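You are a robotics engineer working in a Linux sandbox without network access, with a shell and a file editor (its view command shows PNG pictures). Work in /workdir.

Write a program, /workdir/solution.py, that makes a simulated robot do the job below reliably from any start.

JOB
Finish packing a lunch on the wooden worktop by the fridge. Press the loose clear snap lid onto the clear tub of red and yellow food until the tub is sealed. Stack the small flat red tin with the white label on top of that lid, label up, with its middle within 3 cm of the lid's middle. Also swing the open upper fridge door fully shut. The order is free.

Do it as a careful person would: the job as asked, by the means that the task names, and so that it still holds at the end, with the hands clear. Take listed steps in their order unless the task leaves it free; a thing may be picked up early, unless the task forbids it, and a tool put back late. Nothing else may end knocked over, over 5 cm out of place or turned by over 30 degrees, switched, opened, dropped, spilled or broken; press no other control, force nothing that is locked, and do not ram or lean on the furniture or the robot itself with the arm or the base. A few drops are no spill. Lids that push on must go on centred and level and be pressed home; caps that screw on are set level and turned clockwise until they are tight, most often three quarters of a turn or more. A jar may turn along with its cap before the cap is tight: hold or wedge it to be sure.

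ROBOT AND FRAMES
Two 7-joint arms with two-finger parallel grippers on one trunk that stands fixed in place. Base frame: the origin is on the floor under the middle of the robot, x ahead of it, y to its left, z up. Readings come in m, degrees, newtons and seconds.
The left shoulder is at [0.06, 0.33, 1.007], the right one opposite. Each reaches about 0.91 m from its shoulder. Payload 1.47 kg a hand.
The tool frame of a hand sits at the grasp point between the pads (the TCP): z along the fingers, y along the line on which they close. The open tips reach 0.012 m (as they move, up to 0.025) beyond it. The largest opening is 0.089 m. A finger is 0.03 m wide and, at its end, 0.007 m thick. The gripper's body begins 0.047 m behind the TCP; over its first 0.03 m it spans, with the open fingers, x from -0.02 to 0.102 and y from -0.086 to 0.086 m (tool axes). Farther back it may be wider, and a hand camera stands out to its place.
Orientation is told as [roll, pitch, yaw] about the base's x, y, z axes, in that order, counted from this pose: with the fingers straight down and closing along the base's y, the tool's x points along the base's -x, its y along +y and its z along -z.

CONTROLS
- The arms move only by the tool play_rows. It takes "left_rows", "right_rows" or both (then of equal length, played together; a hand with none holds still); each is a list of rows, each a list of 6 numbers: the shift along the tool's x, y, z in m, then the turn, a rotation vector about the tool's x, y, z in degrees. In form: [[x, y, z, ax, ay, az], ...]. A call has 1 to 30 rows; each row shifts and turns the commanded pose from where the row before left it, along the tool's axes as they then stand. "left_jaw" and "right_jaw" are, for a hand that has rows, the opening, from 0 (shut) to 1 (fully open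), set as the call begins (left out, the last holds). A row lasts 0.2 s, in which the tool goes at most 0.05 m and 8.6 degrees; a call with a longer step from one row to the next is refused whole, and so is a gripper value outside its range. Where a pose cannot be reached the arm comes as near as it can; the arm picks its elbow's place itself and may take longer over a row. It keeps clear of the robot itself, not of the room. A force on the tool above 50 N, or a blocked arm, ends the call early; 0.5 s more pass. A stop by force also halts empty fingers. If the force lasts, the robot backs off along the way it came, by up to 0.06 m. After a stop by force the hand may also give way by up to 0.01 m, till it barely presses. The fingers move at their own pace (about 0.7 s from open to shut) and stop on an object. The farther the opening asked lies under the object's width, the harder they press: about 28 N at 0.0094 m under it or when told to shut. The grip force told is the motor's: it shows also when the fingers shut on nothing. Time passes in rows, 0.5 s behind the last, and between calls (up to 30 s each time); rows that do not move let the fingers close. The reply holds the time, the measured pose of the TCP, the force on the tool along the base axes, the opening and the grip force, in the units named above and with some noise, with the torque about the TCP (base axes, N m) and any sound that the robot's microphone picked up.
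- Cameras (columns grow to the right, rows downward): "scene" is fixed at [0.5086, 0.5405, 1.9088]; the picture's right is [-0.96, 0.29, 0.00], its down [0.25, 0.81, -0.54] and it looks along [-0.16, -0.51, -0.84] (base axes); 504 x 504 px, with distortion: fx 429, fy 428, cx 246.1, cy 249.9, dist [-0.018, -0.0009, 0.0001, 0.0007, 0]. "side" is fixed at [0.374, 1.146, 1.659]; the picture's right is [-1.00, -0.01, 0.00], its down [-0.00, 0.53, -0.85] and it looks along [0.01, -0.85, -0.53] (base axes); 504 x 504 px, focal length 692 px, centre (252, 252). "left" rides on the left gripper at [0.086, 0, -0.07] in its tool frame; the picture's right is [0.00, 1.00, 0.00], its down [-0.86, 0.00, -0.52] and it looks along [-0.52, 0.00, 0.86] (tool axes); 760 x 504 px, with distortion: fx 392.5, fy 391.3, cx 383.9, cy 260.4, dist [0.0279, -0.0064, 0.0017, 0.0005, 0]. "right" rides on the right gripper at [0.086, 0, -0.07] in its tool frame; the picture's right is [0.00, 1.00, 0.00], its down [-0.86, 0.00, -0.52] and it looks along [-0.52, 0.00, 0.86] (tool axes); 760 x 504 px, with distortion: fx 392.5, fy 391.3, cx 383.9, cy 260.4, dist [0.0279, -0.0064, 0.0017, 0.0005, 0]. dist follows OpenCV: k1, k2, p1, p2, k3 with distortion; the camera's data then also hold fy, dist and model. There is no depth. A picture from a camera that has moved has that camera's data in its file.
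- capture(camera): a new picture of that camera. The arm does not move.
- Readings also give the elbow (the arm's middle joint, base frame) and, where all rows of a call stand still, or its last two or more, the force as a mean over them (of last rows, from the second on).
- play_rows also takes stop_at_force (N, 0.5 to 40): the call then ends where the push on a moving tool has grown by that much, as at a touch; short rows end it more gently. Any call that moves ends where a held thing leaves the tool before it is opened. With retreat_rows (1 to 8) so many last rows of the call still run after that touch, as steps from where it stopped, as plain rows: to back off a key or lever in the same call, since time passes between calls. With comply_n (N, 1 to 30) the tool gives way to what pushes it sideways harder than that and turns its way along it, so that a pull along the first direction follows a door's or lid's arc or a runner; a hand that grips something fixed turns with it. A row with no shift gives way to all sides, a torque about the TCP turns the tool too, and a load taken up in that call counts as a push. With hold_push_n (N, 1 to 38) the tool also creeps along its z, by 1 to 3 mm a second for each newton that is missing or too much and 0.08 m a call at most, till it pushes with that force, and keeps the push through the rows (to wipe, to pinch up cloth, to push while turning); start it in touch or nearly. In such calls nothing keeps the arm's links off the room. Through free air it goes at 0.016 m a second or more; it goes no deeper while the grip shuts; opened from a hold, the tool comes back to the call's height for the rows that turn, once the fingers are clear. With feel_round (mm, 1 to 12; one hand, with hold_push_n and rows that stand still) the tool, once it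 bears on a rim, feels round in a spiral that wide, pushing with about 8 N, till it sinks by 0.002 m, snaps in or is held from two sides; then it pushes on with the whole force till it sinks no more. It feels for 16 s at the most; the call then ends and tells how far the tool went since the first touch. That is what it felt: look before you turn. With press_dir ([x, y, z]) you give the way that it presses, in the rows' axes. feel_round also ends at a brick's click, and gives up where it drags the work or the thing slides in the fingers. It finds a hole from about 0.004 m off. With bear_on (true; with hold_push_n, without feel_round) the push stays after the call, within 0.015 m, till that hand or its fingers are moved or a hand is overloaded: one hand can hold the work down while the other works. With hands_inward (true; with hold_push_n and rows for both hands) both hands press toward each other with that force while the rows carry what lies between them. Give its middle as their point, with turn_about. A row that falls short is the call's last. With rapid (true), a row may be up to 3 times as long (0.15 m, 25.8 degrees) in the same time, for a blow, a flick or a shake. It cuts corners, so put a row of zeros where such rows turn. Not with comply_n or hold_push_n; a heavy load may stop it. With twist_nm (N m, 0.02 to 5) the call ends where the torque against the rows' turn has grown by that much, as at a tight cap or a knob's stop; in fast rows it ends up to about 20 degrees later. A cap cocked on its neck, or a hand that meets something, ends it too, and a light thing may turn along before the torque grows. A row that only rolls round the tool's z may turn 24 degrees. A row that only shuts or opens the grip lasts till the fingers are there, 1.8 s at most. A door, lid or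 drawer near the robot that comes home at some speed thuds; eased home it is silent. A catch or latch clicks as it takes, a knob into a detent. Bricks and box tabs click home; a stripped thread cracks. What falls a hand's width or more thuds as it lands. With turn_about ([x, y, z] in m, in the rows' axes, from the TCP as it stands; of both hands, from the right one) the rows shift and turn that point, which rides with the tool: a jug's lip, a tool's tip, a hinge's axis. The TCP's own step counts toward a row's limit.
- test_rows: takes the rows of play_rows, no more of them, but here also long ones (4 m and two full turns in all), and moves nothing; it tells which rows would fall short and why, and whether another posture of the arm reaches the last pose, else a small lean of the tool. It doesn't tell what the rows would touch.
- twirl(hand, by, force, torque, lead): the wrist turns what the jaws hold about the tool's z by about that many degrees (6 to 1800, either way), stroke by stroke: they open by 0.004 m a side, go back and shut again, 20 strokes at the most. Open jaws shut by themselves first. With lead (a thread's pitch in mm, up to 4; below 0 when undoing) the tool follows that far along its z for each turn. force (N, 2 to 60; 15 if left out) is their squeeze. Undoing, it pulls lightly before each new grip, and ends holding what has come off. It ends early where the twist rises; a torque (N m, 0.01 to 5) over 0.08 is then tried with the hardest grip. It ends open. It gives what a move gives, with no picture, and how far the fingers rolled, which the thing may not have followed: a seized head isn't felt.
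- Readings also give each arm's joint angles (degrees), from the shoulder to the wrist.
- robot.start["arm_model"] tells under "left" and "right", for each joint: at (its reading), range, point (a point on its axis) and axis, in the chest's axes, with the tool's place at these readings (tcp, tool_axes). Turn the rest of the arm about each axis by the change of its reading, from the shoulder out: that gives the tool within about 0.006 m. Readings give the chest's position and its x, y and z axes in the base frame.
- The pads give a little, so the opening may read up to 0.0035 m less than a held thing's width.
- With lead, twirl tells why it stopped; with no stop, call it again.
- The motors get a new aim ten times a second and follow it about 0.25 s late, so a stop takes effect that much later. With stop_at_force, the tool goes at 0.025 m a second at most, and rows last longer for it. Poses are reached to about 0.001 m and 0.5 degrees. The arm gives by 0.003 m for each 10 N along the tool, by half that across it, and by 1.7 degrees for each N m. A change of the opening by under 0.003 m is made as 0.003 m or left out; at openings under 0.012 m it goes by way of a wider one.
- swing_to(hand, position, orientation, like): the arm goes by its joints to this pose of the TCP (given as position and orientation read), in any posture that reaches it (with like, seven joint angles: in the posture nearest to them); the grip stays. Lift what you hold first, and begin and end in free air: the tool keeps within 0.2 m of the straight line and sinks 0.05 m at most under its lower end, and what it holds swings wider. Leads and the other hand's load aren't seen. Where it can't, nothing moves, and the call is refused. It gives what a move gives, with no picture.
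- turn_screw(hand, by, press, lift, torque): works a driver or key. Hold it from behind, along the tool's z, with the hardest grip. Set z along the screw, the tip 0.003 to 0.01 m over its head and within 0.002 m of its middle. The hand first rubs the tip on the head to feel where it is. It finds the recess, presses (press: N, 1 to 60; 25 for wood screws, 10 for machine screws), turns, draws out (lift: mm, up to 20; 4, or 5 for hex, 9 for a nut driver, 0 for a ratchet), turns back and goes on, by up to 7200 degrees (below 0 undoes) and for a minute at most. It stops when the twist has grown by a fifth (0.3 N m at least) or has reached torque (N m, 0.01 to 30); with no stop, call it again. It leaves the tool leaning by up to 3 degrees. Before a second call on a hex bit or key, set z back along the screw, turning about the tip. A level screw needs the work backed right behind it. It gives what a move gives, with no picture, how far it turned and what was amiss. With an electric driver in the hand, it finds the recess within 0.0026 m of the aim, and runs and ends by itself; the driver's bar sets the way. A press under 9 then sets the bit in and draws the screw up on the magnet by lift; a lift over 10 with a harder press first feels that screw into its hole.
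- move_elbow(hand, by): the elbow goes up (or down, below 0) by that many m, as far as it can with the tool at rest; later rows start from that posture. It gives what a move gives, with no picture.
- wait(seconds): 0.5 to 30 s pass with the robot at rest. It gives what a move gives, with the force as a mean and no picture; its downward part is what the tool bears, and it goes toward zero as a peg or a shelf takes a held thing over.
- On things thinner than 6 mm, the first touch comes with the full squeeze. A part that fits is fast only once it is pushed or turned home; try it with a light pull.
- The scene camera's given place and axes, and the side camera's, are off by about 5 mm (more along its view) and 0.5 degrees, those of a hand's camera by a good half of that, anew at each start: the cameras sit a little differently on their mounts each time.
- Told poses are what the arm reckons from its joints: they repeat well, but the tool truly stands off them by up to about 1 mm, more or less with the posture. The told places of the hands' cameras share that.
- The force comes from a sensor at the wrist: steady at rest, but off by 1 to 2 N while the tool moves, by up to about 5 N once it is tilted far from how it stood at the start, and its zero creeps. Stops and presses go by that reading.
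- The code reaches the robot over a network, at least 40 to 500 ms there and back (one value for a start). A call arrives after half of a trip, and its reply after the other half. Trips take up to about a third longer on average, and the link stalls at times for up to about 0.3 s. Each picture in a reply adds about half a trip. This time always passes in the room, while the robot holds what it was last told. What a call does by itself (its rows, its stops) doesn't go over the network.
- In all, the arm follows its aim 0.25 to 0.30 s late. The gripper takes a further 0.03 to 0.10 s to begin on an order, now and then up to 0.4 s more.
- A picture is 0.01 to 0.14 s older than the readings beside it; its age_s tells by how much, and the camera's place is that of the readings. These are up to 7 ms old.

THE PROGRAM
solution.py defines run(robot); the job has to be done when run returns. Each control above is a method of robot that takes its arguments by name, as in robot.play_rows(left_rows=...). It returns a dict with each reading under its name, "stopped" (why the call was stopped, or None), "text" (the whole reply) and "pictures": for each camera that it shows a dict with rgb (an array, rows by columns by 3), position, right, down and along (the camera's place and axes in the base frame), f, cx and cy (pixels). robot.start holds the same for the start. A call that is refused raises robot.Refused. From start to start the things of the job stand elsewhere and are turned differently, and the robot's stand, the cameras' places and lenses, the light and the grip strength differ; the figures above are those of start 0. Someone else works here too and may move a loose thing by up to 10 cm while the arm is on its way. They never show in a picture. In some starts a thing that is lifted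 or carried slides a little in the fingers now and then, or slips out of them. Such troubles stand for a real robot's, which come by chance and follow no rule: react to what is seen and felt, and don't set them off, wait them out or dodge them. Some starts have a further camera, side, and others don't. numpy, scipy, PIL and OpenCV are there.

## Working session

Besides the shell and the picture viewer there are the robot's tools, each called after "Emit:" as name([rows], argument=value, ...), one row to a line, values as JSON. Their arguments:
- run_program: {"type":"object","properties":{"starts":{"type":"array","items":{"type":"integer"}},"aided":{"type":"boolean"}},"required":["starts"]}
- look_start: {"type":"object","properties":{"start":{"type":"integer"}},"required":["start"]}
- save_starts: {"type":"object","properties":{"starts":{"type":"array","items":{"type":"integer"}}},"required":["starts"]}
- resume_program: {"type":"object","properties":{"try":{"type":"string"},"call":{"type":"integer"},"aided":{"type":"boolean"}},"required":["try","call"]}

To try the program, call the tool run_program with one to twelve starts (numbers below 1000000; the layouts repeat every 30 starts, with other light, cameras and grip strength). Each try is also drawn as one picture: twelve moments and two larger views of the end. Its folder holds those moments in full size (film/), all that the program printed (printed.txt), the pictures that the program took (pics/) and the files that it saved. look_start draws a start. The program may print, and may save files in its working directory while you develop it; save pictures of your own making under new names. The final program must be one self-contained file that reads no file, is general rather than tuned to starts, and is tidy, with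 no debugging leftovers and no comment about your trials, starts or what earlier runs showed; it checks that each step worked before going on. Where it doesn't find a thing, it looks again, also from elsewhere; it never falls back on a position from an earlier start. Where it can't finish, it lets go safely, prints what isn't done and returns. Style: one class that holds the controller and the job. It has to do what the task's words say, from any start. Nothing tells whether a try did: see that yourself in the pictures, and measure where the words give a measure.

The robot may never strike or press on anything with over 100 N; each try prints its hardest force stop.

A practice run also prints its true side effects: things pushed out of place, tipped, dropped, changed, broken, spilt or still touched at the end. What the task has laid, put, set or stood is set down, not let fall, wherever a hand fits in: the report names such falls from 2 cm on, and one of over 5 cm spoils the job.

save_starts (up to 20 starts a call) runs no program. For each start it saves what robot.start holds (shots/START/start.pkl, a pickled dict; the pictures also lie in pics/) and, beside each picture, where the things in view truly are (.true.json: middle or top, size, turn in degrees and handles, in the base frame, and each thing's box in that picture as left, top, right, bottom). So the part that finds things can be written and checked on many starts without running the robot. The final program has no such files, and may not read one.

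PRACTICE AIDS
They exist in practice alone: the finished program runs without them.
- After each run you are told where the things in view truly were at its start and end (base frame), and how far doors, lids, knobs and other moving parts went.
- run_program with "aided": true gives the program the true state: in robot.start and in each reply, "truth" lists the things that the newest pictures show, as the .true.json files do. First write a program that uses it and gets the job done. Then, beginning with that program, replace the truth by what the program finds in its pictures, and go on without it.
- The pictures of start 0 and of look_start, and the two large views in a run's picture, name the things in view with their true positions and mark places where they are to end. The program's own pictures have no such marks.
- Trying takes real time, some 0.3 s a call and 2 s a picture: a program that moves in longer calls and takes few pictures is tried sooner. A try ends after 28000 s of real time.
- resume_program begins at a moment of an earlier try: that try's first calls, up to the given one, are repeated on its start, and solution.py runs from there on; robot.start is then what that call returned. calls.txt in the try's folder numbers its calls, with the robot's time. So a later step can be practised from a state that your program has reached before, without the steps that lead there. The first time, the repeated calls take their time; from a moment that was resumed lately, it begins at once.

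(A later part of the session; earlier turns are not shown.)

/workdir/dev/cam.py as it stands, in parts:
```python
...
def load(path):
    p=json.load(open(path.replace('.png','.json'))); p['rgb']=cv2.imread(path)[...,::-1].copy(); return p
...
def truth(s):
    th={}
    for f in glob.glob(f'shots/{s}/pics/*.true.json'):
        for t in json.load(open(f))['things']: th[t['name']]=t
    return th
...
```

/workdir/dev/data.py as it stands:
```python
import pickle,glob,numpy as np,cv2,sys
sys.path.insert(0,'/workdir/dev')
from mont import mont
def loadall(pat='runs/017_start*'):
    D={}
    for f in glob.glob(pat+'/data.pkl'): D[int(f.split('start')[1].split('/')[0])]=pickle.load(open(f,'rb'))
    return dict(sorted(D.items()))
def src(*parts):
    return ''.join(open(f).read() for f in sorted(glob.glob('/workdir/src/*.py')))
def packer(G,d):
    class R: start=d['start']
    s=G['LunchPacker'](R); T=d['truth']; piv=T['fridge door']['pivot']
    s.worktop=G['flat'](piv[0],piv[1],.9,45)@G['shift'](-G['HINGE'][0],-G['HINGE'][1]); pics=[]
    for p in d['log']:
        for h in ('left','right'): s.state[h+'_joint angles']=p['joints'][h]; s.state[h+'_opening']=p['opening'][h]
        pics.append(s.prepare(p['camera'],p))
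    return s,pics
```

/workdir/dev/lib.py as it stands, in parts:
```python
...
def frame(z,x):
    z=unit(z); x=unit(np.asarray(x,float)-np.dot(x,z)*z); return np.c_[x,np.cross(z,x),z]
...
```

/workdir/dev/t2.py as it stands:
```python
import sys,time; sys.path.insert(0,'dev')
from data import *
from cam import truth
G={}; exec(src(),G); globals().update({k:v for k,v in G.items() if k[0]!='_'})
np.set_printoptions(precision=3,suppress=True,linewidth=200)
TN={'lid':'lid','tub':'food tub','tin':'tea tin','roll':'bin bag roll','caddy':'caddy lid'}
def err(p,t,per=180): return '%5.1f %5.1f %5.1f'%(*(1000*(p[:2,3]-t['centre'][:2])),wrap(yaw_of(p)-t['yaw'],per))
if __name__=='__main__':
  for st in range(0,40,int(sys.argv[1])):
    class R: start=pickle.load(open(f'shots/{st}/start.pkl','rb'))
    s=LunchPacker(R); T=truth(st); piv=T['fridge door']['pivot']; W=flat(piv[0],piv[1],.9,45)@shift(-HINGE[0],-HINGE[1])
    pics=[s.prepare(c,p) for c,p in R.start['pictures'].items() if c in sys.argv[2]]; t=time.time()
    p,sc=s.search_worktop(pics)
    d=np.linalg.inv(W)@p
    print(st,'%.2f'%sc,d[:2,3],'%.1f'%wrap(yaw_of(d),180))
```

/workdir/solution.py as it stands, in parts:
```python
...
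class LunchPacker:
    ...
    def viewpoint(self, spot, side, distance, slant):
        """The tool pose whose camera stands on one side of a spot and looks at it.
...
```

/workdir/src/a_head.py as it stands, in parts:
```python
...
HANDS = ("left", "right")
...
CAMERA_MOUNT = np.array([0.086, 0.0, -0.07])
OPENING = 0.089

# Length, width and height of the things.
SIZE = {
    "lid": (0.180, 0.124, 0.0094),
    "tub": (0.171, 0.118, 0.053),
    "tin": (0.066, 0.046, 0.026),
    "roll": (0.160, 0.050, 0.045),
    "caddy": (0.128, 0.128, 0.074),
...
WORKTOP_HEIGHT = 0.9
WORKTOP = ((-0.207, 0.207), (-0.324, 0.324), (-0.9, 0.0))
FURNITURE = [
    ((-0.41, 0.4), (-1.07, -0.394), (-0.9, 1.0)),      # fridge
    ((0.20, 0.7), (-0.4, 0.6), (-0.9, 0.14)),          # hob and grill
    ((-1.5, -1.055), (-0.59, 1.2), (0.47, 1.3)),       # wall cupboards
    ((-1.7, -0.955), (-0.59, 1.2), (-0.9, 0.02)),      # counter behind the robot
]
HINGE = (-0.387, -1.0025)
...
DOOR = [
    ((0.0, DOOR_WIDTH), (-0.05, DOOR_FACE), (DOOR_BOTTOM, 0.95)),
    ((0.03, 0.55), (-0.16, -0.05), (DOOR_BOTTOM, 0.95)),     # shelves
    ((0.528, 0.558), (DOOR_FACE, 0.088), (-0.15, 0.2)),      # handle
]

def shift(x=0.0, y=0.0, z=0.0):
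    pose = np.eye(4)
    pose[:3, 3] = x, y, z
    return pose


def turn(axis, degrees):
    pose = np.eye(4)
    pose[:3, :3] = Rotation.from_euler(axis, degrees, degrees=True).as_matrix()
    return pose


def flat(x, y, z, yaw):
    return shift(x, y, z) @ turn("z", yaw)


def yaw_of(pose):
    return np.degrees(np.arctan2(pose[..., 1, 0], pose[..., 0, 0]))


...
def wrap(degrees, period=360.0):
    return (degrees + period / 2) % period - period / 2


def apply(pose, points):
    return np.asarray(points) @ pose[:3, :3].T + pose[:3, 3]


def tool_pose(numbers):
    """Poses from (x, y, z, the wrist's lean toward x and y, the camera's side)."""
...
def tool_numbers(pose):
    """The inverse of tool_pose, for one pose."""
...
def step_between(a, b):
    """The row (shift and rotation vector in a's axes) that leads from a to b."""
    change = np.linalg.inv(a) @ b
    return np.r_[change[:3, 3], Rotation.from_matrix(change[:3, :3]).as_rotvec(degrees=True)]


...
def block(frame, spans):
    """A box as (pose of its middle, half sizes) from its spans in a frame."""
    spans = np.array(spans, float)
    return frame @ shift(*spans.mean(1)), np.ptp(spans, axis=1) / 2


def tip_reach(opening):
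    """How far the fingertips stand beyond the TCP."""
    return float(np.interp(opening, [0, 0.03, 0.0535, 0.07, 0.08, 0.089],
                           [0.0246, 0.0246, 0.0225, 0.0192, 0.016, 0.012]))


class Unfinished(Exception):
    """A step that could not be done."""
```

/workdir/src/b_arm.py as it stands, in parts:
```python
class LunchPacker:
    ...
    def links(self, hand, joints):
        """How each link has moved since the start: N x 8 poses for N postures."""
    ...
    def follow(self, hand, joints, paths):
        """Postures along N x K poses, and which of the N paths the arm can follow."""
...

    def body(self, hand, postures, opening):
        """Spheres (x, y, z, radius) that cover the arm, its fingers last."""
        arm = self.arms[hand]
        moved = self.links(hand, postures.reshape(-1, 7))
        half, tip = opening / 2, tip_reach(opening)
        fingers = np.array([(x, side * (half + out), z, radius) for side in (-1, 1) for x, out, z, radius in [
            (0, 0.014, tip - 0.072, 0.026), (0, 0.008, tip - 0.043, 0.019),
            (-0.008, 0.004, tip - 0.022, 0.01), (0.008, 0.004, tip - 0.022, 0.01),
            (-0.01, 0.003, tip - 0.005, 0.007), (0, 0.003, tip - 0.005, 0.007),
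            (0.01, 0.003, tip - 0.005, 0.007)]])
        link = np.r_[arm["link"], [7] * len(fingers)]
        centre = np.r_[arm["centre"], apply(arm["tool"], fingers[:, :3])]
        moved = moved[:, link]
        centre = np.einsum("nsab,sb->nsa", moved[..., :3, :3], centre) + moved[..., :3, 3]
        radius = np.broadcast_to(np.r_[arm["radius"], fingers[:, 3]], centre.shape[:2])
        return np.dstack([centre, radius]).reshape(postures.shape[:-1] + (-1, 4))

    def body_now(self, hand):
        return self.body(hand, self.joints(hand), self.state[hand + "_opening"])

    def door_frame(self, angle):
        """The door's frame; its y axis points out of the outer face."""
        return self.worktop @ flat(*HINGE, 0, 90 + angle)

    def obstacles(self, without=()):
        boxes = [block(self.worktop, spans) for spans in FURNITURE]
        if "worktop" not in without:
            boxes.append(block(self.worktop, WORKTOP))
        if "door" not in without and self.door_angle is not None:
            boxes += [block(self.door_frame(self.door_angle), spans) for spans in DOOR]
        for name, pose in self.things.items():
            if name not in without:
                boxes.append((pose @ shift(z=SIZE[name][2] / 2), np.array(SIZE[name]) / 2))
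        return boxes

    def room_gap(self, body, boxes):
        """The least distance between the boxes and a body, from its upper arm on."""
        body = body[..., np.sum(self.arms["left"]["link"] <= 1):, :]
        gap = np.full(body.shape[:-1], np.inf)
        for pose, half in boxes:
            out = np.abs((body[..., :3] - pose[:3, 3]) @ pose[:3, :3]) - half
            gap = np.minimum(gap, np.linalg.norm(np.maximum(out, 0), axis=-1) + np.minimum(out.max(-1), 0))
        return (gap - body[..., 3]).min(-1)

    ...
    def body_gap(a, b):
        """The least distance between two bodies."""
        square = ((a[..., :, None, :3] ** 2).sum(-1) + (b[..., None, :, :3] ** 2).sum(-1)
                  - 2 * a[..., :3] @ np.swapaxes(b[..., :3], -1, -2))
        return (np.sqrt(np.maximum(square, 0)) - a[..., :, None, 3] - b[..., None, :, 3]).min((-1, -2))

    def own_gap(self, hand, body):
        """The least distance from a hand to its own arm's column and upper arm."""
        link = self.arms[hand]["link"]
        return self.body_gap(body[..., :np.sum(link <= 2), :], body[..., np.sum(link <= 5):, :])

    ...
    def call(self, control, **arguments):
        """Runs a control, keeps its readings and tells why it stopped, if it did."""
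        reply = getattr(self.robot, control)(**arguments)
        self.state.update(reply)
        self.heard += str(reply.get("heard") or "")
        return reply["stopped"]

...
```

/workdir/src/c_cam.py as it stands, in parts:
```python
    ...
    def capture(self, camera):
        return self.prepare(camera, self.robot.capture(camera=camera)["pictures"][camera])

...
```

```bash
cd /workdir; python3 - <<'E'
s=open('src/b_arm.py').read()
s=s.replace('''    def body(self, hand, postures, opening):
''','''    def postures(self, hand, paths):
        """As follow, but beginning in the elbow-up posture at each path's first pose."""
        arm = self.arms[hand]
        first = paths[:, 0]
        joints = np.tile(arm["at"], (len(paths), 1))
        start, end = arm["tool"][:2, 3] - arm["point"][0, :2], first[:, :2, 3] - arm["point"][0, :2]
        swing = np.degrees(np.arctan2(end[:, 1], end[:, 0]) - np.arctan2(start[1], start[0]))
        joints[:, 0] += wrap(swing) * np.sign(arm["axis"][0, 2])
        joints[:, 6] = 0
        tool = self.links(hand, joints)[:, 7] @ arm["tool"]
        lead = np.array([tool_pose(np.r_[tool_numbers(goal)[:5], tool_numbers(now)[5]]) for goal, now in zip(first, tool)])
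        joints = self.follow(hand, joints, np.repeat(lead[:, None], 3, 1))[0][:, -1]
        roll = yaw_of(np.linalg.inv(lead) @ first) * np.sign(arm["axis"][6] @ arm["tool"][:3, 2])
        joints[:, 6] = wrap(joints[:, 6] + roll)
        return self.follow(hand, joints, paths)

    def body(self, hand, postures, opening):
''')
open('src/b_arm.py','w').write(s)
s=open('src/a_head.py').read()
s=s.replace('''

def shift(''','''
# Holding the lid: the left hand is a fork with two contacts, the right one is shut.
LID_JAWS = {"left": 0.045, "right": 0.0}
LID_SIDE = {"left": 1, "right": -1}
SEAT_HEIGHT = 0.0488      # of the lid's lower edge, lying loose on the tub
CARRY_HEIGHT = 0.085
# Hooking it on: tilt, outward shift and lift of its low end.
HOOK = [(12, 0.008, 0.012), (12, 0.008, 0.001), (12, -0.004, 0.001), (4, -0.004, 0.001), (0, -0.003, 0.0005)]


def shift(''',1)
s=s.replace('''class Unfinished''','''def fingertips(opening):
    """Points that fill the fingers' ends, in the tool's frame."""
    tip, half = tip_reach(opening), opening / 2 + 0.005
    return np.mgrid[-0.015:0.015:21j, -half:half:5j, tip - 0.012:tip:9j].reshape(3, -1).T


def between(a, b, count):
    """Level poses from a (left out) to b, turning the shorter way."""
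    return [flat(*(a[:3, 3] + share * (b[:3, 3] - a[:3, 3])), yaw_of(a) + share * wrap(yaw_of(b) - yaw_of(a)))
            for share in np.arange(1, count + 1) / count]


class Unfinished''')
open('src/a_head.py','w').write(s)
E
cat > src/f_lid.py <<'E'

    # ------------------------------------------------------------- the lid

    @staticmethod
    def beside_lid(hand, lean, camera):
        """A hand's pose with its fingertips on the middle of the lid's side, counted from there."""
        pose = tool_pose([0, 0, 0, *lean, camera])
        tips = apply(pose, fingertips(LID_JAWS[hand]))
        rise = 0.002 - tips[:, 2].min()
        low = tips[tips[:, 2] + rise < 0.008]
        outward = LID_SIDE[hand] * low[:, 0]
        touch = low[outward < outward.min() + 0.0005].mean(0)
        return shift(-touch[0], -touch[1], rise) @ pose

    @staticmethod
    def hook_poses(seat, half, low):
        """The lid's poses as its `low` end (1: left, -1: right) is hooked over the rim and it is laid down."""
        end = shift(low * (half - 0.0045), 0, 0.0047)
        return [seat @ shift(low * out, 0, up) @ end @ turn("y", low * tilt) @ np.linalg.inv(end)
                for tilt, out, up in HOOK]

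    def rate_carry(self, start, end, half, low):
        """The best hold for taking the lid from one pose to another, and its merit.

        The poses' x axes point from the right hand to the left; `low` is the
        end to hook on first, or 0 for setting the lid down on the worktop.
        """
        lift = shift(z=WORKTOP_HEIGHT + CARRY_HEIGHT - start[2, 3])
        over = shift(z=WORKTOP_HEIGHT + CARRY_HEIGHT - end[2, 3]) @ end
        carry = [lift @ start, start, start, lift @ start] + between(lift @ start, over, 8)
        carry += (self.hook_poses(end, half, low)[1:] if low else [end]) + [end, over]
        apart = np.zeros(len(carry))
        apart[[0, 1, -2, -1]] = 0.007
        ways = {"left": [((lean, 0), camera) for lean in (0, 6) for camera in (0, 180)],
                "right": list(itertools.product(itertools.product((-12, -22, -32), (-30, -15, 0, 15, 30)), (90, 270)))}
        things = self.obstacles(without=("worktop", "lid", "tub"))
        tub = self.obstacles(only="tub")
        beside_tub = np.array([np.linalg.norm(pose[:2, 3] - self.things["tub"][:2, 3]) > 0.04 for pose in carry])
        choices = {}
        for hand in HANDS:
            holds = np.array([self.beside_lid(hand, *way) for way in ways[hand]])
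            sides = np.array([pose @ shift(LID_SIDE[hand] * (half + gap)) for pose, gap in zip(carry, apart)])
            paths = sides[None] @ holds[:, None]
            postures, able = self.postures(hand, paths)
            if not able.any():
                return None, -np.inf
            body = self.body(hand, postures[able], LID_JAWS[hand])
            gap = np.min([self.room_gap(body, things), self.own_gap(hand, body) + 0.01,
                          np.where(beside_tub, self.room_gap(body, tub), 1),
                          self.room_gap(body[:, :, :-14], self.obstacles(only="worktop"))], axis=0).min(1)
            lean = np.array([way[0] for way in ways[hand]])[able]
            effort = np.abs(lean) @ ([8e-4, 0] if hand == "left" else [0.5e-4, 2e-4])
            choices[hand] = holds[able], paths[able], body, gap, effort
        (*_, body_l, gap_l, effort_l), (*_, body_r, gap_r, effort_r) = choices.values()
        gap = np.minimum(self.body_gap(body_l[:, None], body_r[None]).min(2), np.minimum.outer(gap_l, gap_r))
        merit = np.where(gap > 0, np.minimum(gap, 0.015) - np.add.outer(effort_l, effort_r), -np.inf)
        best = dict(zip(HANDS, np.unravel_index(merit.argmax(), merit.shape)))
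        plan = dict(start=start, end=end, half=half, low=low, gap=gap[best["left"], best["right"]],
                    holds={hand: choices[hand][0][best[hand]] for hand in HANDS},
                    paths={hand: choices[hand][1][best[hand]] for hand in HANDS})
        return plan, merit.max()

    def plan_carry(self, lid, end, onto_tub):
        """The best way to carry the lid between two poses, by its ends or by its sides."""
        best = None, -np.inf
        for quarter, flip, low in itertools.product(range(4), (0, 180), (1, -1) if onto_tub else (0,)):
            first, last = lid @ turn("z", 90 * quarter), end @ turn("z", 90 * quarter + flip)
            if all(abs(wrap(yaw_of(pose) - 70)) < 100 for pose in (first, last)):
                plan, merit = self.rate_carry(first, last, SIZE["lid"][quarter % 2] / 2, low)
                merit -= 2e-5 * abs(wrap(yaw_of(last) - yaw_of(first)))
                best = max(best, (plan, merit), key=lambda pair: pair[1])
        return best
E
python3 - <<'E'
s=open('/workdir/src/b_arm.py').read()
a=s.index('    def obstacles'); b=s.index('    def room_gap')
s=s[:a]+'''    def obstacles(self, without=(), only=None):
        boxes = [("furniture", block(self.worktop, spans)) for spans in FURNITURE]
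        boxes.append(("worktop", block(self.worktop, WORKTOP)))
        if self.door_angle is not None:
            boxes += [("door", block(self.door_frame(self.door_angle), spans)) for spans in DOOR]
        boxes += [(name, (pose @ shift(z=SIZE[name][2] / 2), np.array(SIZE[name]) / 2))
                  for name, pose in self.things.items()]
        return [box for name, box in boxes if name not in without and only in (None, name)]

'''+s[b:]
open('/workdir/src/b_arm.py','w').write(s)
E
cd dev; cat > t10.py <<'E'
from t2 import *
def setup(st):
    class R: start=pickle.load(open(f'shots/{st}/start.pkl','rb'))
    s=LunchPacker(R); T=truth(st); piv=T['fridge door']['pivot']; s.worktop=flat(piv[0],piv[1],.9,45)@shift(-HINGE[0],-HINGE[1]); s.door_angle=0
    s.things={n:flat(*T[TN[n]]['centre'][:2],.9,T[TN[n]]['yaw']) for n in TN if TN[n] in T}
    return s,T
if __name__=='__main__':
  for st in range(30):
    s,T=setup(st); t=time.time()
    p,m=s.plan_carry(s.things['lid'],s.things['tub']@shift(z=SEAT_HEIGHT),True)
    print(st,'tub',apply(np.linalg.inv(s.worktop),s.things['tub'][:3,3])[:2],'%.0f'%(yaw_of(s.things['tub'])%180),end=' ')
    if p is None: print('none'); continue
    print('merit %.4f gap %.3f half %.2f psi %.0f>%.0f low %d'%(m,p['gap'],p['half'],yaw_of(p['start']),yaw_of(p['end']),p['low']),*[tool_numbers(p['holds'][h])[3:].round() for h in HANDS],'%.1fs'%(time.time()-t))
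E
python3 t10.py
```

```text
0 tub [-0.117 -0.073] 48 merit 0.0113 gap 0.019 half 0.09 psi 45>48 low 1 [-0. -0.  0.] [-12. -15. -90.] 0.5s
1 tub [-0.127 -0.051] 105 merit 0.0132 gap 0.032 half 0.09 psi 45>105 low 1 [-0. -0.  0.] [-12.  -0.  90.] 0.4s
2 tub [-0.075 -0.051] 167 merit 0.0072 gap 0.025 half 0.09 psi 45>-13 low 1 [-0. -0.  0.] [-12. -30.  90.] 0.5s
3 tub [-0.016 -0.005] 44 merit 0.0002 gap 0.004 half 0.09 psi 45>44 low -1 [ -0.  -0. 180.] [-12. -15. -90.] 0.4s
4 tub [-0.082 -0.053] 124 none
5 tub [-0.074 -0.046] 101 none
6 tub [-0.062 -0.023] 31 merit 0.0111 gap 0.022 half 0.09 psi 45>31 low 1 [-0. -0.  0.] [-12. -15. -90.] 0.5s
7 tub [-0.116 -0.026] 127 merit 0.0026 gap 0.005 half 0.09 psi 45>127 low 1 [-0. -0.  0.] [-12.  -0. -90.] 0.3s
8 tub [-0.055 -0.034] 107 merit 0.0132 gap 0.032 half 0.09 psi 45>107 low -1 [-0. -0.  0.] [-12.  -0.  90.] 0.3s
9 tub [-0.096 -0.039] 112 merit -0.0022 gap 0.004 half 0.09 psi 45>112 low -1 [-0. -0.  0.] [-32. -15. -90.] 0.3s
10 tub [-0.043 -0.041] 119 merit -0.0064 gap 0.000 half 0.06 psi 135>29 low -1 [-0. -0.  0.] [-32.  15. -90.] 0.3s
11 tub [-0.068 -0.08 ] 30 merit 0.0141 gap 0.015 half 0.09 psi 45>30 low 1 [-0. -0.  0.] [-12.  -0.  90.] 0.4s
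12 tub [-0.031 -0.016] 76 merit 0.0138 gap 0.018 half 0.09 psi 45>76 low -1 [-0. -0.  0.] [-12.  -0.  90.] 0.9s
13 tub [-0.108 -0.127] 138 merit 0.0115 gap 0.015 half 0.06 psi 135>48 low 1 [-0. -0.  0.] [-32.  -0. -90.] 0.3s
14 tub [-0.042 -0.051] 132 none
15 tub [-0.038  0.014] 42 merit 0.0063 gap 0.010 half 0.09 psi 45>42 low -1 [ -0.  -0. 180.] [-12. -15. -90.] 0.9s
16 tub [-0.04  -0.003] 35 merit 0.0091 gap 0.010 half 0.09 psi 45>35 low -1 [-0. -0.  0.] [-12.  -0.  90.] 0.5s
17 tub [-0.041 -0.04 ] 30 merit 0.0111 gap 0.016 half 0.09 psi 45>30 low 1 [ -0.  -0. 180.] [-12. -15.  90.] 0.4s
18 tub [-0.082 -0.093] 16 merit 0.0108 gap 0.024 half 0.06 psi 135>106 low 1 [-0. -0.  0.] [-12.  15.  90.] 0.4s
19 tub [-0.109 -0.009] 52 merit 0.0108 gap 0.016 half 0.09 psi 45>52 low 1 [-0. -0.  0.] [-22. -15. -90.] 0.5s
20 tub [-0.076 -0.112] 37 none
21 tub [-0.077 -0.034] 45 merit 0.0114 gap 0.028 half 0.09 psi 45>45 low 1 [-0. -0.  0.] [-12. -15. -90.] 0.4s
22 tub [-0.01  -0.013] 129 merit 0.0051 gap 0.009 half 0.06 psi 135>39 low -1 [-0. -0.  0.] [-32.  -0. -90.] 0.3s
23 tub [-0.072 -0.036] 171 merit 0.0084 gap 0.014 half 0.09 psi 45>-9 low -1 [ -0.  -0. 180.] [-22. -15.  90.] 0.4s
24 tub [-0.086 -0.02 ] 80 merit 0.0107 gap 0.016 half 0.09 psi 45>80 low -1 [-0. -0.  0.] [-12. -15.  90.] 0.4s
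25 tub [-0.077 -0.031] 45 merit 0.0114 gap 0.029 half 0.09 psi 45>45 low 1 [-0. -0.  0.] [-12. -15. -90.] 0.7s
26 tub [-0.146 -0.01 ] 44 merit 0.0084 gap 0.018 half 0.09 psi 45>44 low 1 [-0. -0.  0.] [-12. -30.  90.] 0.9s
27 tub [-0.093 -0.061] 76 merit 0.0027 gap 0.008 half 0.09 psi 45>76 low -1 [-0. -0.  0.] [-32. -15.  90.] 0.5s
28 tub [-0.052 -0.037] 73 merit 0.0108 gap 0.026 half 0.09 psi 45>73 low -1 [-0. -0.  0.] [-12. -15. -90.] 0.7s
29 tub [-0.111 -0.048] 165 merit 0.0072 gap 0.032 half 0.09 psi 45>-15 low 1 [-0. -0.  0.] [-12. -30.  90.] 0.5s
```

```bash
cd /workdir/dev; cat > t11.py <<'E'
from t10 import *
import itertools
for st in map(int,sys.argv[1].split(',')):
    s,T=setup(st); lid=s.things['lid']; end=s.things['tub']@shift(z=SEAT_HEIGHT)
    print(st,'worktop',s.worktop[:2,3],'lid',lid[:2,3],'tub',end[:2,3],yaw_of(end)%180)
    for q,flip in itertools.product(range(4),(0,180)):
        a,b=lid@turn('z',90*q),end@turn('z',90*q+flip); half=SIZE['lid'][q%2]/2
        if not all(abs(wrap(yaw_of(p)-70))<100 for p in (a,b)): continue
        for nm,F in (('start',a),('end',b)):
            out=[]
            for hand in HANDS:
                ways={"left": [((lean, 0), camera) for lean in (0, 6) for camera in (0, 180)],"right": list(itertools.product(itertools.product((-12, -22, -32), (-30, -15, 0, 15, 30)), (90, 270)))}[hand]
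                P=np.array([F@shift(LID_SIDE[hand]*(half+.007))@s.beside_lid(hand,*w) for w in ways])[:,None]
                Q,able=s.postures(hand,np.repeat(P,2,1)); body=s.body(hand,Q[:,-1],LID_JAWS[hand])
                g={n:s.room_gap(body,s.obstacles(only=n)) for n in ('furniture','caddy','tin','roll')+(('tub',) if nm=='start' else ())}; g['own']=s.own_gap(hand,body)+.01
                m=np.min(list(g.values()),0); m[~able]=-1; k=m.argmax()
                out.append('%s able %d ok %d best %.3f %s %s'%(hand,able.sum(),(m>0).sum(),m[k],ways[k],min(g,key=lambda n:g[n][k])))
            print('   ',nm,'%.0f'%yaw_of(F),' | '.join(out))
E
python3 t11.py 4,5,14,20,3,10
```

```text
4 worktop [0.481 0.335] lid [0.297 0.368] tub [0.46  0.239] 124.0
    start 45 left able 4 ok 4 best 0.076 ((6, 0), 180) tub | right able 26 ok 26 best 0.125 ((-32, -15), 90) tub
    end 124 left able 4 ok 4 best 0.090 ((6, 0), 0) roll | right able 16 ok 16 best 0.051 ((-12, 30), 270) tin
    start 135 left able 4 ok 4 best 0.054 ((6, 0), 0) own | right able 11 ok 0 best -0.004 ((-12, 15), 270) tub
    end 34 left able 4 ok 4 best 0.036 ((0, 0), 0) roll | right able 28 ok 28 best 0.162 ((-12, 30), 270) furniture
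5 worktop [0.481 0.335] lid [0.297 0.368] tub [0.461 0.25 ] 101.0
    start 45 left able 4 ok 4 best 0.075 ((6, 0), 180) tub | right able 30 ok 30 best 0.150 ((-22, 0), 90) furniture
    end 101 left able 4 ok 4 best 0.102 ((0, 0), 0) roll | right able 23 ok 23 best 0.137 ((-12, 0), 90) tin
    start 135 left able 4 ok 4 best 0.060 ((0, 0), 0) own | right able 13 ok 4 best 0.015 ((-12, 30), 270) tub
    end 11 left able 4 ok 4 best 0.060 ((0, 0), 180) tin | right able 26 ok 26 best 0.171 ((-12, 15), 270) furniture
14 worktop [0.517 0.229] lid [0.332 0.262] tub [0.523 0.163] 132.0
    start 45 left able 4 ok 4 best 0.062 ((6, 0), 180) tub | right able 9 ok 9 best 0.089 ((-32, -15), 90) furniture
    end 132 left able 4 ok 4 best 0.174 ((0, 0), 180) furniture | right able 12 ok 4 best 0.021 ((-12, 15), 90) furniture
    start 135 left able 4 ok 4 best 0.063 ((0, 0), 180) own | right able 8 ok 6 best 0.014 ((-12, 30), 90) tub
    end 42 left able 4 ok 4 best 0.086 ((0, 0), 180) furniture | right able 22 ok 22 best 0.123 ((-22, 15), 90) furniture
20 worktop [0.517 0.3  ] lid [0.332 0.332] tub [0.542 0.167] 37.0
    start 45 left able 4 ok 4 best 0.100 ((0, 0), 180) roll | right able 0 ok 0 best -1.000 ((-12, -30), 90) furniture
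    end 37 left able 4 ok 4 best 0.006 ((0, 0), 0) caddy | right able 24 ok 22 best 0.111 ((-32, 30), 270) furniture
    start 135 left able 4 ok 4 best 0.078 ((0, 0), 180) own | right able 0 ok 0 best -1.000 ((-12, -30), 90) furniture
    end 127 left able 4 ok 4 best 0.122 ((0, 0), 0) roll | right able 10 ok 0 best -0.009 ((-12, 30), 90) furniture
3 worktop [0.481 0.335] lid [0.297 0.368] tub [0.473 0.319] 44.0
    start 45 left able 4 ok 4 best 0.042 ((6, 0), 0) tub | right able 30 ok 30 best 0.138 ((-32, -15), 90) tub
    end 44 left able 4 ok 2 best 0.004 ((6, 0), 180) roll | right able 30 ok 30 best 0.154 ((-32, -15), 90) tin
    start 135 left able 4 ok 4 best 0.048 ((6, 0), 0) own | right able 13 ok 0 best -0.002 ((-12, 30), 270) tub
    end 134 left able 4 ok 4 best 0.078 ((6, 0), 0) roll | right able 6 ok 6 best 0.037 ((-12, 30), 270) tin
10 worktop [0.517 0.3  ] lid [0.332 0.332] tub [0.515 0.24 ] 119.0
    start 45 left able 4 ok 4 best 0.058 ((6, 0), 0) tub | right able 28 ok 28 best 0.152 ((-32, -15), 90) furniture
    end 119 left able 4 ok 4 best 0.151 ((0, 0), 0) furniture | right able 13 ok 13 best 0.054 ((-12, 30), 270) tin
    start 135 left able 4 ok 4 best 0.079 ((0, 0), 180) own | right able 16 ok 14 best 0.015 ((-12, 30), 90) tub
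    end 29 left able 4 ok 4 best 0.087 ((0, 0), 180) furniture | right able 30 ok 30 best 0.170 ((-12, 30), 90) tin
```

```bash
cd /workdir/dev; cat > t12.py <<'E'
from t10 import *
for st in (0,4,5,14,20,11):
    s,T=setup(st); print(st,s.joints('right'),s.pose('right')[:3,3],s.joints('left'))
    lid=s.things['lid']; F=lid@turn('z',180*(abs(wrap(yaw_of(lid)-45))>90))
    P=np.array([F@shift(-.097)@s.beside_lid('right',(-22,-15),c) for c in (90,270)])[:,None]
    Q,able=s.postures('right',np.repeat(P,3,1)); print(Q[:,0],Q[:,-1],able)
E
python3 t12.py
```

```text
0 [-54.7  -6.6  -1.5  79.8  -0.2 106.7 123.8] [ 0.282 -0.664  1.23 ] [  38.5   -1.2    3.8   81.7    0.1   99.6 -137.8]
[[ 73.04   14.904  -1.485 114.821   9.294  24.129 -70.927]
 [ 73.031  14.902  -1.483 114.827   9.302  24.126 109.059]] [[ 73.04   14.904  -1.485 114.821   9.294  24.129 -70.927]
 [ 73.031  14.902  -1.483 114.827   9.302  24.126 109.059]] [ True  True]
4 [  70.1  -35.7  -26.8  108.6  -15.6  103.5 -136. ] [ 0.333 -0.205  1.178] [  55.8  -18.2  -17.1  105.    -5.4   92.6 -140.7]
[[115.818  26.077 -44.142 106.925  36.682  30.992 -84.081]
 [115.795  26.087 -44.136 106.903  36.689  31.007  95.906]] [[115.818  26.077 -44.142 106.925  36.682  30.992 -84.081]
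 [115.795  26.087 -44.136 106.903  36.689  31.007  95.906]] [ True  True]
5 [  68.4  -25.9  -26.4   99.9  -11.5  103.4 -138.3] [ 0.353 -0.17   1.198] [  49.9  -16.2  -11.9  106.2   -3.3   89.6 -141.4]
[[110.609  24.017 -37.954 107.466  31.376  29.345 -80.784]
 [110.594  24.022 -37.95  107.456  31.382  29.352  99.203]] [[110.609  24.017 -37.954 107.466  31.376  29.345 -80.784]
 [110.594  24.022 -37.95  107.456  31.382  29.352  99.203]] [ True  True]
14 [  74.1  -55.2  -36.3  111.8  -32.1  113.8 -142.8] [ 0.345 -0.36   1.16 ] [  47.5   -6.5    4.    88.     0.4   98.5 -128.4]
[[168.349 -60.601 -84.484 123.102 -78.212  56.335 -18.645]
 [168.349 -60.601 -84.484 123.102 -78.212  56.335 161.355]] [[168.349 -60.601 -84.484 123.102 -78.212  56.335 -18.645]
 [168.349 -60.601 -84.484 123.102 -78.212  56.335 161.355]] [ True  True]
20 [  93.4  -57.6  -44.3  103.4  -41.7  117.6 -136.6] [ 0.402 -0.35   1.159] [  24.     3.2    9.7   80.1   -0.5   96.6 -146.4]
[[175.    -70.146 -85.229 109.817 -85.617  65.851 -18.122]
 [175.    -70.146 -85.228 109.833 -85.621  65.849 161.889]] [[175.    -68.266 -86.362 109.81  -84.177  64.111 -18.278]
 [175.    -68.267 -86.361 109.826 -84.183  64.109 161.732]] [False False]
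11 [-78.4 -22.   48.1  96.7  16.4  97.9 149.8] [ 0.444 -0.431  1.167] [  49.3   -3.3    3.5   81.6    0.2  101.7 -127.2]
[[  2.68    9.206  66.413 129.611  -8.214  20.685 -61.133]
 [  2.634   9.19   66.446 129.636  -8.174  20.67  118.824]] [[  2.68    9.206  66.413 129.611  -8.214  20.685 -61.133]
 [  2.634   9.19   66.446 129.636  -8.174  20.67  118.824]] [ True  True]
```

```bash
cd /workdir; for s in 0 4 9 28; do echo == $s; cat runs/017_start$s/printed.txt | cut -c1-170; done; cd dev; python3 - <<'E'
from t10 import *
for st in range(30):
    s,T=setup(st); print(st,s.joints('right'),s.pose('right')[:3,3],s.joints('left')[:5],s.worktop[:2,3])
E
```

```text
== 0
left True 11.8s [   0.45     0.224    1.197    1.346    1.483 -135.098] [  24.3   -8.3   -8.8   87.3    0.6  101.8 -119.5]
left True 11.3s [  0.522   0.245   1.203  -5.687   5.769 -44.707] [ 17.   -1.9  -9.   81.5   4.6  93.9 -36.2]
left True 10.9s [  0.476   0.25    1.204 -14.072 -14.213  44.735] [ 14.3 -14.4   5.7  97.  -16.7  88.7  63.8]
left True 13.7s [  0.306   0.306   1.031 -12.706 -12.75   45.1  ] [ 18.7 -56.9   1.5 152.2 -15.4  77.3  67.1]
left True 12.1s [  0.322   0.368   1.031  -4.411  17.246 -75.031] [ 53.1 -74.8 -44.5 141.6 -30.7  90.9 -46.8]
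left True 15.8s [  0.475   0.202   1.054  -4.829  17.237 -74.969] [ 88.2 -41.7 -60.2 121.2 -24.8  69.5 -37.5]
left True 13.2s [  0.46    0.139   1.053 -13.022 -12.437  45.221] [ 65.6 -12.4 -28.2 116.4 -24.7  73.4  90. ]
left True 14.8s [  0.523   0.046   1.037 -12.516 -12.516  45.   ] [ 63.6  11.4 -27.9  95.  -12.8  72.6  84.9]
== 4
right True 3.7s [   0.27   -0.3     1.17   -0.1    -0.1  -179.9 ] [  63.4  -54.5  -22.1  118.5  -19.4  112.6 -137.7]
left True 12.8s [   0.414    0.259    1.198    1.199    1.487 -134.897] [  42.1  -18.5  -23.9   95.1   -5.7  102.4 -116.7]
left True 10.6s [  0.485   0.28    1.203  -5.628   5.545 -45.293] [ 27.7 -10.6 -20.3  90.    1.1  93.6 -37.6]
left True 12.3s [  0.441   0.284   1.204 -13.642 -14.075  45.335] [ 18.  -22.3  -0.1 103.9 -17.5  89.5  62. ]
left True 17.0s [  0.27    0.344   1.031 -12.915 -12.682  44.784] [ 18.8 -68.8  -2.8 156.2 -18.6  84.1  63. ]
left True 12.6s [  0.287   0.404   1.03   -4.752  17.465 -75.084] [ 55.1 -88.9 -43.  141.2 -35.7 103.7 -43.7]
left True 21.2s [  0.451   0.274   1.051  -4.727  17.369 -75.084] [ 86.4 -61.3 -57.2 124.2 -38.3  82.  -33.2]
left True 12.5s [  0.433   0.213   1.053 -12.772 -12.683  44.8  ] [ 63.2 -26.4 -29.3 126.6 -31.4  76.   88.6]
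left True 17.6s [  0.582   0.103   1.037 -12.611 -12.844  45.216] [ 59.3  15.8 -34.   91.5  -8.9  70.   74.6]
== 9
right True 4.1s [  0.27  -0.3    1.17  -0.    -0.   180.  ] [  63.5  -54.3  -22.2  118.3  -19.4  112.7 -137.6]
left True 13.4s [   0.45     0.223    1.198    1.344    1.344 -135.   ] [   4.3   -8.2    8.7   87.     3.   102.1 -121.4]
left True 11.9s [  0.521   0.246   1.203  -5.454   5.718 -44.914] [ -1.   -1.8   8.5  81.5   5.2  94.1 -36.7]
left True 12.4s [  0.476   0.25    1.204 -14.213 -14.213  45.   ] [ -4.4 -15.7  20.2  97.4 -12.   87.4  60.2]
left True 6.1s [  0.307   0.306   1.03  -12.656 -12.8    45.016] [  2.7 -58.4  11.8 152.7  -4.8  74.7  55.7]
left True 15.1s [  0.322   0.368   1.031  -4.747  17.57  -75.184] [ 38.3 -63.3 -40.4 143.3 -19.7  83.3 -60.2]
left True 16.0s [  0.467   0.24    1.053  -4.778  17.562 -75.084] [ 63.5 -29.9 -48.9 124.2  -7.3  66.6 -56. ]
left True 13.4s [  0.451   0.178   1.052 -12.39  -13.208  44.996] [ 41.3 -15.9  -9.5 121.5 -21.5  71.9  83.4]
left True 18.8s [  0.582  -0.018   1.04  -12.851 -12.464  45.053] [ 43.6  29.8  -5.1  66.9 -15.5  81.5  86.4]
== 28
right True 4.2s [  0.27  -0.3    1.17  -0.1   -0.   180.  ] [  61.1  -53.7  -21.4  118.6  -18.6  112.  -139.1]
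left True 15.5s [   0.45     0.223    1.198    1.271    1.275 -134.9  ] [  27.3   -8.2  -11.3   86.9    0.   102.  -118.8]
left True 13.6s [  0.521   0.246   1.204  -5.656   6.082 -45.022] [ 19.6  -2.2 -11.7  81.9   4.8  93.8 -36.5]
left True 12.8s [  0.476   0.249   1.204 -13.996 -14.429  45.053] [ 16.9 -14.2   3.8  96.8 -17.5  89.2  64.7]
left True 17.0s [  0.306   0.306   1.03  -12.776 -12.821  45.1  ] [ 20.9 -56.7   0.  152.1 -16.9  77.5  68.7]
left True 11.5s [  0.323   0.368   1.03   -4.364  17.465 -75.048] [ 55.  -76.4 -45.1 141.4 -32.   91.9 -45.3]
left True 16.2s [  0.495   0.273   1.054  -4.727  17.369 -75.084] [ 88.4 -49.5 -64.3 117.1 -31.5  76.2 -41.4]
left True 9.6s [  0.48    0.211   1.053 -12.92  -12.677  45.068] [ 62.5 -17.5 -33.4 120.  -28.5  71.7  83.4]
left True 13.2s [  0.629   0.045   1.038 -12.727 -12.871  45.016] [ 55.2  33.4 -34.6  67.9   1.1  77.6  71. ]
0 [-54.7  -6.6  -1.5  79.8  -0.2 106.7 123.8] [ 0.282 -0.664  1.23 ] [38.5 -1.2  3.8 81.7  0.1] [0.517 0.3  ]
1 [-79.7 -13.1  17.6  98.3   4.   94.2 117.8] [ 0.269 -0.671  1.159] [44.6 -9.1  4.2 87.   0.7] [0.552 0.264]
2 [-38.3 -11.3 -14.5  92.7  -2.8  98.2 127. ] [ 0.286 -0.661  1.183] [16.8 11.3 22.1 60.9 -4.4] [0.517 0.3  ]
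3 [  61.4  -19.7  -21.7   97.6   -7.3  100.7 -140.6] [ 0.366 -0.14   1.192] [ 63.5 -24.  -23.5 107.4  -9.4] [0.481 0.335]
4 [  70.1  -35.7  -26.8  108.6  -15.6  103.5 -136. ] [ 0.333 -0.205  1.178] [ 55.8 -18.2 -17.1 105.   -5.4] [0.481 0.335]
5 [  68.4  -25.9  -26.4   99.9  -11.5  103.4 -138.3] [ 0.353 -0.17   1.198] [ 49.9 -16.2 -11.9 106.2  -3.3] [0.481 0.335]
6 [  62.2  -37.4  -23.2  115.3  -13.8   99.4 -139. ] [ 0.328 -0.213  1.153] [37.8 -7.1  1.4 89.9  0.1] [0.517 0.3  ]
7 [  62.   -43.8  -32.   117.3  -21.9  100.9 -146.6] [ 0.353 -0.299  1.138] [34.1 -3.4  5.2 79.1  0.3] [0.517 0.3  ]
8 [-64.6 -12.2   5.4  97.6   1.2  94.7 120.7] [ 0.271 -0.67   1.162] [34.5 -4.8  4.4 82.3  0.4] [0.552 0.264]
9 [  70.3  -34.9  -26.8  106.5  -15.4  104.8 -136.2] [ 0.333 -0.206  1.187] [13.   4.3 17.3 83.4 -1.4] [0.517 0.3  ]
10 [  62.5  -34.6  -23.   111.2  -13.3  101.  -139.4] [ 0.333 -0.206  1.168] [33.7 -8.2  3.9 89.1  0.5] [0.517 0.3  ]
11 [-78.4 -22.   48.1  96.7  16.4  97.9 149.8] [ 0.444 -0.431  1.167] [49.3 -3.3  3.5 81.6  0.2] [0.517 0.229]
12 [-47.7  -9.3  -6.7  87.6  -1.1 101.7 125.5] [ 0.286 -0.66   1.203] [35.  -3.7  4.5 80.6  0.3] [0.552 0.264]
13 [  61.3  -36.8  -23.1  118.6  -13.7   95.7 -139. ] [ 0.333 -0.205  1.133] [37.3 -2.1  2.1 75.4  0.1] [0.517 0.3  ]
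14 [  74.1  -55.2  -36.3  111.8  -32.1  113.8 -142.8] [ 0.345 -0.36   1.16 ] [47.5 -6.5  4.  88.   0.4] [0.517 0.229]
15 [-46.2 -31.1  -1.2 111.1  -0.6  99.9 132.6] [ 0.256 -0.549  1.174] [ 67.  -27.  -26.1 111.9 -11.7] [0.481 0.335]
16 [  70.3  -28.6  -26.9   95.6  -13.3  109.7 -138.2] [ 0.34  -0.197  1.227] [ 52.8 -16.7 -14.7 100.2  -4.2] [0.517 0.3  ]
17 [-50.5 -13.8  -3.  104.7  -0.7  89.2 126.6] [ 0.295 -0.654  1.129] [ 41.5 -10.1  -5.2  85.2  -0.9] [0.517 0.3  ]
18 [-62.2 -11.4   4.5  94.5   0.9  96.9 122.3] [ 0.279 -0.665  1.175] [34.6 -6.9  4.  88.1  0.4] [0.517 0.3  ]
19 [  68.5  -29.   -26.3  101.4  -12.6  104.5 -138. ] [ 0.345 -0.185  1.199] [40.  -8.  -1.  91.5 -0.1] [0.517 0.3  ]
20 [  93.4  -57.6  -44.3  103.4  -41.7  117.6 -136.6] [ 0.402 -0.35   1.159] [24.   3.2  9.7 80.1 -0.5] [0.517 0.3  ]
21 [-49.4 -13.6  -4.3 103.4  -1.   90.2 126.4] [ 0.292 -0.656  1.136] [ 32.7 -11.5  11.5  84.    2.4] [0.517 0.3  ]
22 [  62.4  -31.7  -23.   108.9  -12.1  100.6 -139.6] [ 0.34  -0.194  1.172] [ 33.7 -10.1   4.1  97.1   0.7] [0.517 0.3  ]
23 [-25.4 -16.5 -31.1 104.4  -8.5  89.8 124.7] [ 0.24  -0.688  1.13 ] [24.1  7.2 14.5 81.4 -1.8] [0.517 0.229]
24 [  70.2  -31.4  -26.6   99.9  -14.2  108.3 -137.4] [ 0.335 -0.203  1.213] [ 42.3 -11.4  -4.9  93.1  -1. ] [0.517 0.3  ]
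25 [-37.7 -12.4 -14.   96.9  -3.   95.3 128.3] [ 0.293 -0.656  1.165] [29.4 -1.6  9.8 74.3  0.3] [0.517 0.3  ]
26 [-25.9 -15.  -24.5 102.5  -6.1  91.1 130.3] [ 0.287 -0.661  1.139] [ 40.3 -12.9   7.5  97.7   1.4] [0.517 0.3  ]
27 [  96.8  -58.3  -40.8  111.8  -37.5  113.6 -124.8] [ 0.368 -0.28   1.143] [36.7 -8.2 10.9 83.3  1.6] [0.517 0.229]
28 [  67.9  -29.2  -25.3   94.9  -13.   111.5 -139.3] [ 0.332 -0.207  1.235] [ 39.5 -10.7  -1.8  95.1  -0.3] [0.517 0.3  ]
29 [-54.8 -12.2  -1.4  97.5  -0.3  94.6 123.8] [ 0.281 -0.664  1.163] [ 40.9 -14.1   6.8 102.3   1.7] [0.517 0.3  ]
```

```bash
cd /workdir; python3 - <<'E'
s=open('src/b_arm.py').read()
s=s.replace('''        joints = np.tile(arm["at"], (len(paths), 1))
        start, end = arm["tool"][:2, 3] - arm["point"][0, :2], first[:, :2, 3] - arm["point"][0, :2]
        swing = np.degrees(np.arctan2(end[:, 1], end[:, 0]) - np.arctan2(start[1], start[0]))
        joints[:, 0] += wrap(swing) * np.sign(arm["axis"][0, 2])
        joints[:, 6] = 0
''','''        joints = np.tile(ELBOW_UP, (len(paths), 1))
        start = (self.links(hand, joints)[:, 7] @ arm["tool"])[:, :2, 3] - arm["point"][0, :2]
        end = apply_each(first, WRIST)[:, :2] - arm["point"][0, :2]
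        swing = np.degrees(np.arctan2(end[:, 1], end[:, 0]) - np.arctan2(start[:, 1], start[:, 0]))
        joints[:, 0] += wrap(swing) * np.sign(arm["axis"][0, 2])
''').replace('apply_each(first, WRIST)','(first @ shift(z=-0.3))[:, :3, 3]').replace('[:, :3, 3][:, :2]','[:, :2, 3]')
open('src/b_arm.py','w').write(s)
s=open('src/a_head.py').read()
s=s.replace('OPENING = 0.089\n','OPENING = 0.089\nELBOW_UP = np.array([0.0, 10.0, 0.0, 90.0, 0.0, 80.0, 0.0])\n')
open('src/a_head.py','w').write(s)
E
cat > dev/w2.py <<'E'
import pickle,time
def run(robot):
    np.set_printoptions(precision=3,suppress=True,linewidth=200)
    s=LunchPacker(robot); T={t['name']:t for t in robot.start['truth']}
    for t in robot.capture(camera='scene')['truth']: T[t['name']]=t
    piv=T['fridge door']['pivot']
    s.worktop=flat(piv[0],piv[1],.9,45)@shift(-HINGE[0],-HINGE[1]); s.door_angle=35
    def sw(h,goal):
        Q,able=s.postures(h,np.array([[goal,goal]])); q=Q[0,-1]
        path=np.linspace(s.joints(h),q,30); b=s.body(h,path,.089); tool=s.links(h,path)[:,7]@s.arms[h]['tool']
        g=s.room_gap(b,s.obstacles()).min(); g2=s.body_gap(b,s.body_now(HANDS[h=='left'])).min()
        print(h,'like',q,able,'gap %.3f %.3f'%(g,g2),'zmin %.3f'%tool[:,2,3].min())
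        if min(g,g2)<0: return
        t=time.time(); t0=s.state['t']
        try: s.call('swing_to',hand=h,position=goal[:3,3].tolist(),orientation=Rotation.from_matrix(goal[:3,:3]@np.diag([-1.,1,-1])).as_euler('xyz',degrees=True).tolist(),like=q.tolist())
        except robot.Refused as e: print('refused',e); return
        print('   got',s.joints(h),'%.1f real %.1f sim'%(time.time()-t,s.state['t']-t0),step_between(s.pose(h),goal),[l for l in s.state['text'].split('\n') if not l.startswith(('left','right','chest','t:'))])
    sw('right',tool_pose([.3,-.33,1.17,0,0,180]))
    mid=apply(s.worktop,[-.035,-.01,0])
    for side,d,sl in ((225,.40,22),(315,.40,16),(45,.40,4)): sw('left',s.viewpoint(mid,side,d,sl))
    for n in ('lid','food tub'):
        for side in (45,285): sw('left',s.viewpoint(np.array(T[n]['centre']),side,.22,6))
    sw('left',s.viewpoint(apply(s.door_frame(30),[.58,0,-.15]),100,.75,55)); s.capture('left')
E
cat src/*.py dev/w2.py > solution.py; cd dev; python3 t10.py | cut -c1-150
```

```text
0 tub [-0.117 -0.073] 48 merit 0.0113 gap 0.019 half 0.09 psi 45>48 low 1 [-0. -0.  0.] [-12. -15. -90.] 0.5s
1 tub [-0.127 -0.051] 105 merit 0.0132 gap 0.032 half 0.09 psi 45>105 low 1 [-0. -0.  0.] [-12.  -0.  90.] 0.3s
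2 tub [-0.075 -0.051] 167 merit 0.0072 gap 0.032 half 0.09 psi 45>-13 low -1 [-0. -0.  0.] [-12. -30.  90.] 0.5s
3 tub [-0.016 -0.005] 44 merit -0.0028 gap 0.004 half 0.09 psi 45>44 low -1 [ -0.  -0. 180.] [-12. -30. -90.] 0.4s
4 tub [-0.082 -0.053] 124 none
5 tub [-0.074 -0.046] 101 none
6 tub [-0.062 -0.023] 31 merit 0.0111 gap 0.022 half 0.09 psi 45>31 low 1 [-0. -0.  0.] [-12. -15. -90.] 0.5s
7 tub [-0.116 -0.026] 127 merit 0.0058 gap 0.008 half 0.09 psi 45>127 low 1 [-0. -0.  0.] [-12.  -0. -90.] 0.3s
8 tub [-0.055 -0.034] 107 merit 0.0132 gap 0.032 half 0.09 psi 45>107 low -1 [-0. -0.  0.] [-12.  -0.  90.] 0.3s
9 tub [-0.096 -0.039] 112 merit 0.0062 gap 0.008 half 0.09 psi 45>112 low 1 [-0. -0.  0.] [-12.  -0. -90.] 0.3s
10 tub [-0.043 -0.041] 119 merit -0.0064 gap 0.000 half 0.06 psi 135>29 low -1 [-0. -0.  0.] [-32.  15. -90.] 0.4s
11 tub [-0.068 -0.08 ] 30 merit 0.0141 gap 0.017 half 0.09 psi 45>30 low 1 [-0. -0.  0.] [-12.  -0.  90.] 0.7s
12 tub [-0.031 -0.016] 76 merit 0.0138 gap 0.018 half 0.09 psi 45>76 low -1 [-0. -0.  0.] [-12.  -0.  90.] 0.6s
13 tub [-0.108 -0.127] 138 merit 0.0115 gap 0.015 half 0.06 psi 135>48 low 1 [-0. -0.  0.] [-32.  -0. -90.] 0.3s
14 tub [-0.042 -0.051] 132 merit 0.0097 gap 0.018 half 0.09 psi 45>132 low 1 [-0. -0.  0.] [-12.  15. -90.] 0.3s
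15 tub [-0.038  0.014] 42 merit 0.0033 gap 0.010 half 0.09 psi 45>42 low -1 [ -0.  -0. 180.] [-12. -30. -90.] 0.4s
16 tub [-0.04  -0.003] 35 merit 0.0074 gap 0.008 half 0.09 psi 45>35 low -1 [ -0.  -0. 180.] [-12.  -0. -90.] 0.5s
17 tub [-0.041 -0.04 ] 30 merit 0.0111 gap 0.030 half 0.09 psi 45>30 low 1 [ -0.  -0. 180.] [-12. -15. -90.] 0.6s
18 tub [-0.082 -0.093] 16 merit 0.0108 gap 0.024 half 0.06 psi 135>106 low 1 [-0. -0.  0.] [-12.  15.  90.] 0.5s
19 tub [-0.109 -0.009] 52 merit 0.0108 gap 0.016 half 0.09 psi 45>52 low 1 [-0. -0.  0.] [-22. -15. -90.] 0.5s
20 tub [-0.076 -0.112] 37 merit 0.0112 gap 0.025 half 0.06 psi 135>127 low 1 [-0. -0.  0.] [-12.  15. -90.] 0.5s
21 tub [-0.077 -0.034] 45 merit 0.0114 gap 0.029 half 0.09 psi 45>45 low 1 [-0. -0.  0.] [-12. -15. -90.] 0.4s
22 tub [-0.01  -0.013] 129 merit 0.0051 gap 0.009 half 0.06 psi 135>39 low -1 [-0. -0.  0.] [-32.  -0. -90.] 0.4s
23 tub [-0.072 -0.036] 171 merit 0.0073 gap 0.025 half 0.09 psi 45>-9 low 1 [-0. -0.  0.] [-12. -30.  90.] 0.4s
24 tub [-0.086 -0.02 ] 80 merit 0.0107 gap 0.033 half 0.09 psi 45>80 low 1 [-0. -0.  0.] [-12. -15. -90.] 0.4s
25 tub [-0.077 -0.031] 45 merit 0.0114 gap 0.030 half 0.09 psi 45>45 low 1 [-0. -0.  0.] [-12. -15. -90.] 0.4s
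26 tub [-0.146 -0.01 ] 44 merit 0.0086 gap 0.012 half 0.09 psi 45>44 low 1 [ -0.  -0. 180.] [-12. -15.  90.] 0.4s
27 tub [-0.093 -0.061] 76 merit 0.0138 gap 0.017 half 0.09 psi 45>76 low 1 [-0. -0.  0.] [-12.  -0.  90.] 0.6s
28 tub [-0.052 -0.037] 73 merit 0.0108 gap 0.026 half 0.09 psi 45>73 low -1 [-0. -0.  0.] [-12. -15. -90.] 0.6s
29 tub [-0.111 -0.048] 165 merit 0.0072 gap 0.031 half 0.09 psi 45>-15 low 1 [-0. -0.  0.] [-12. -30.  90.] 0.5s
```

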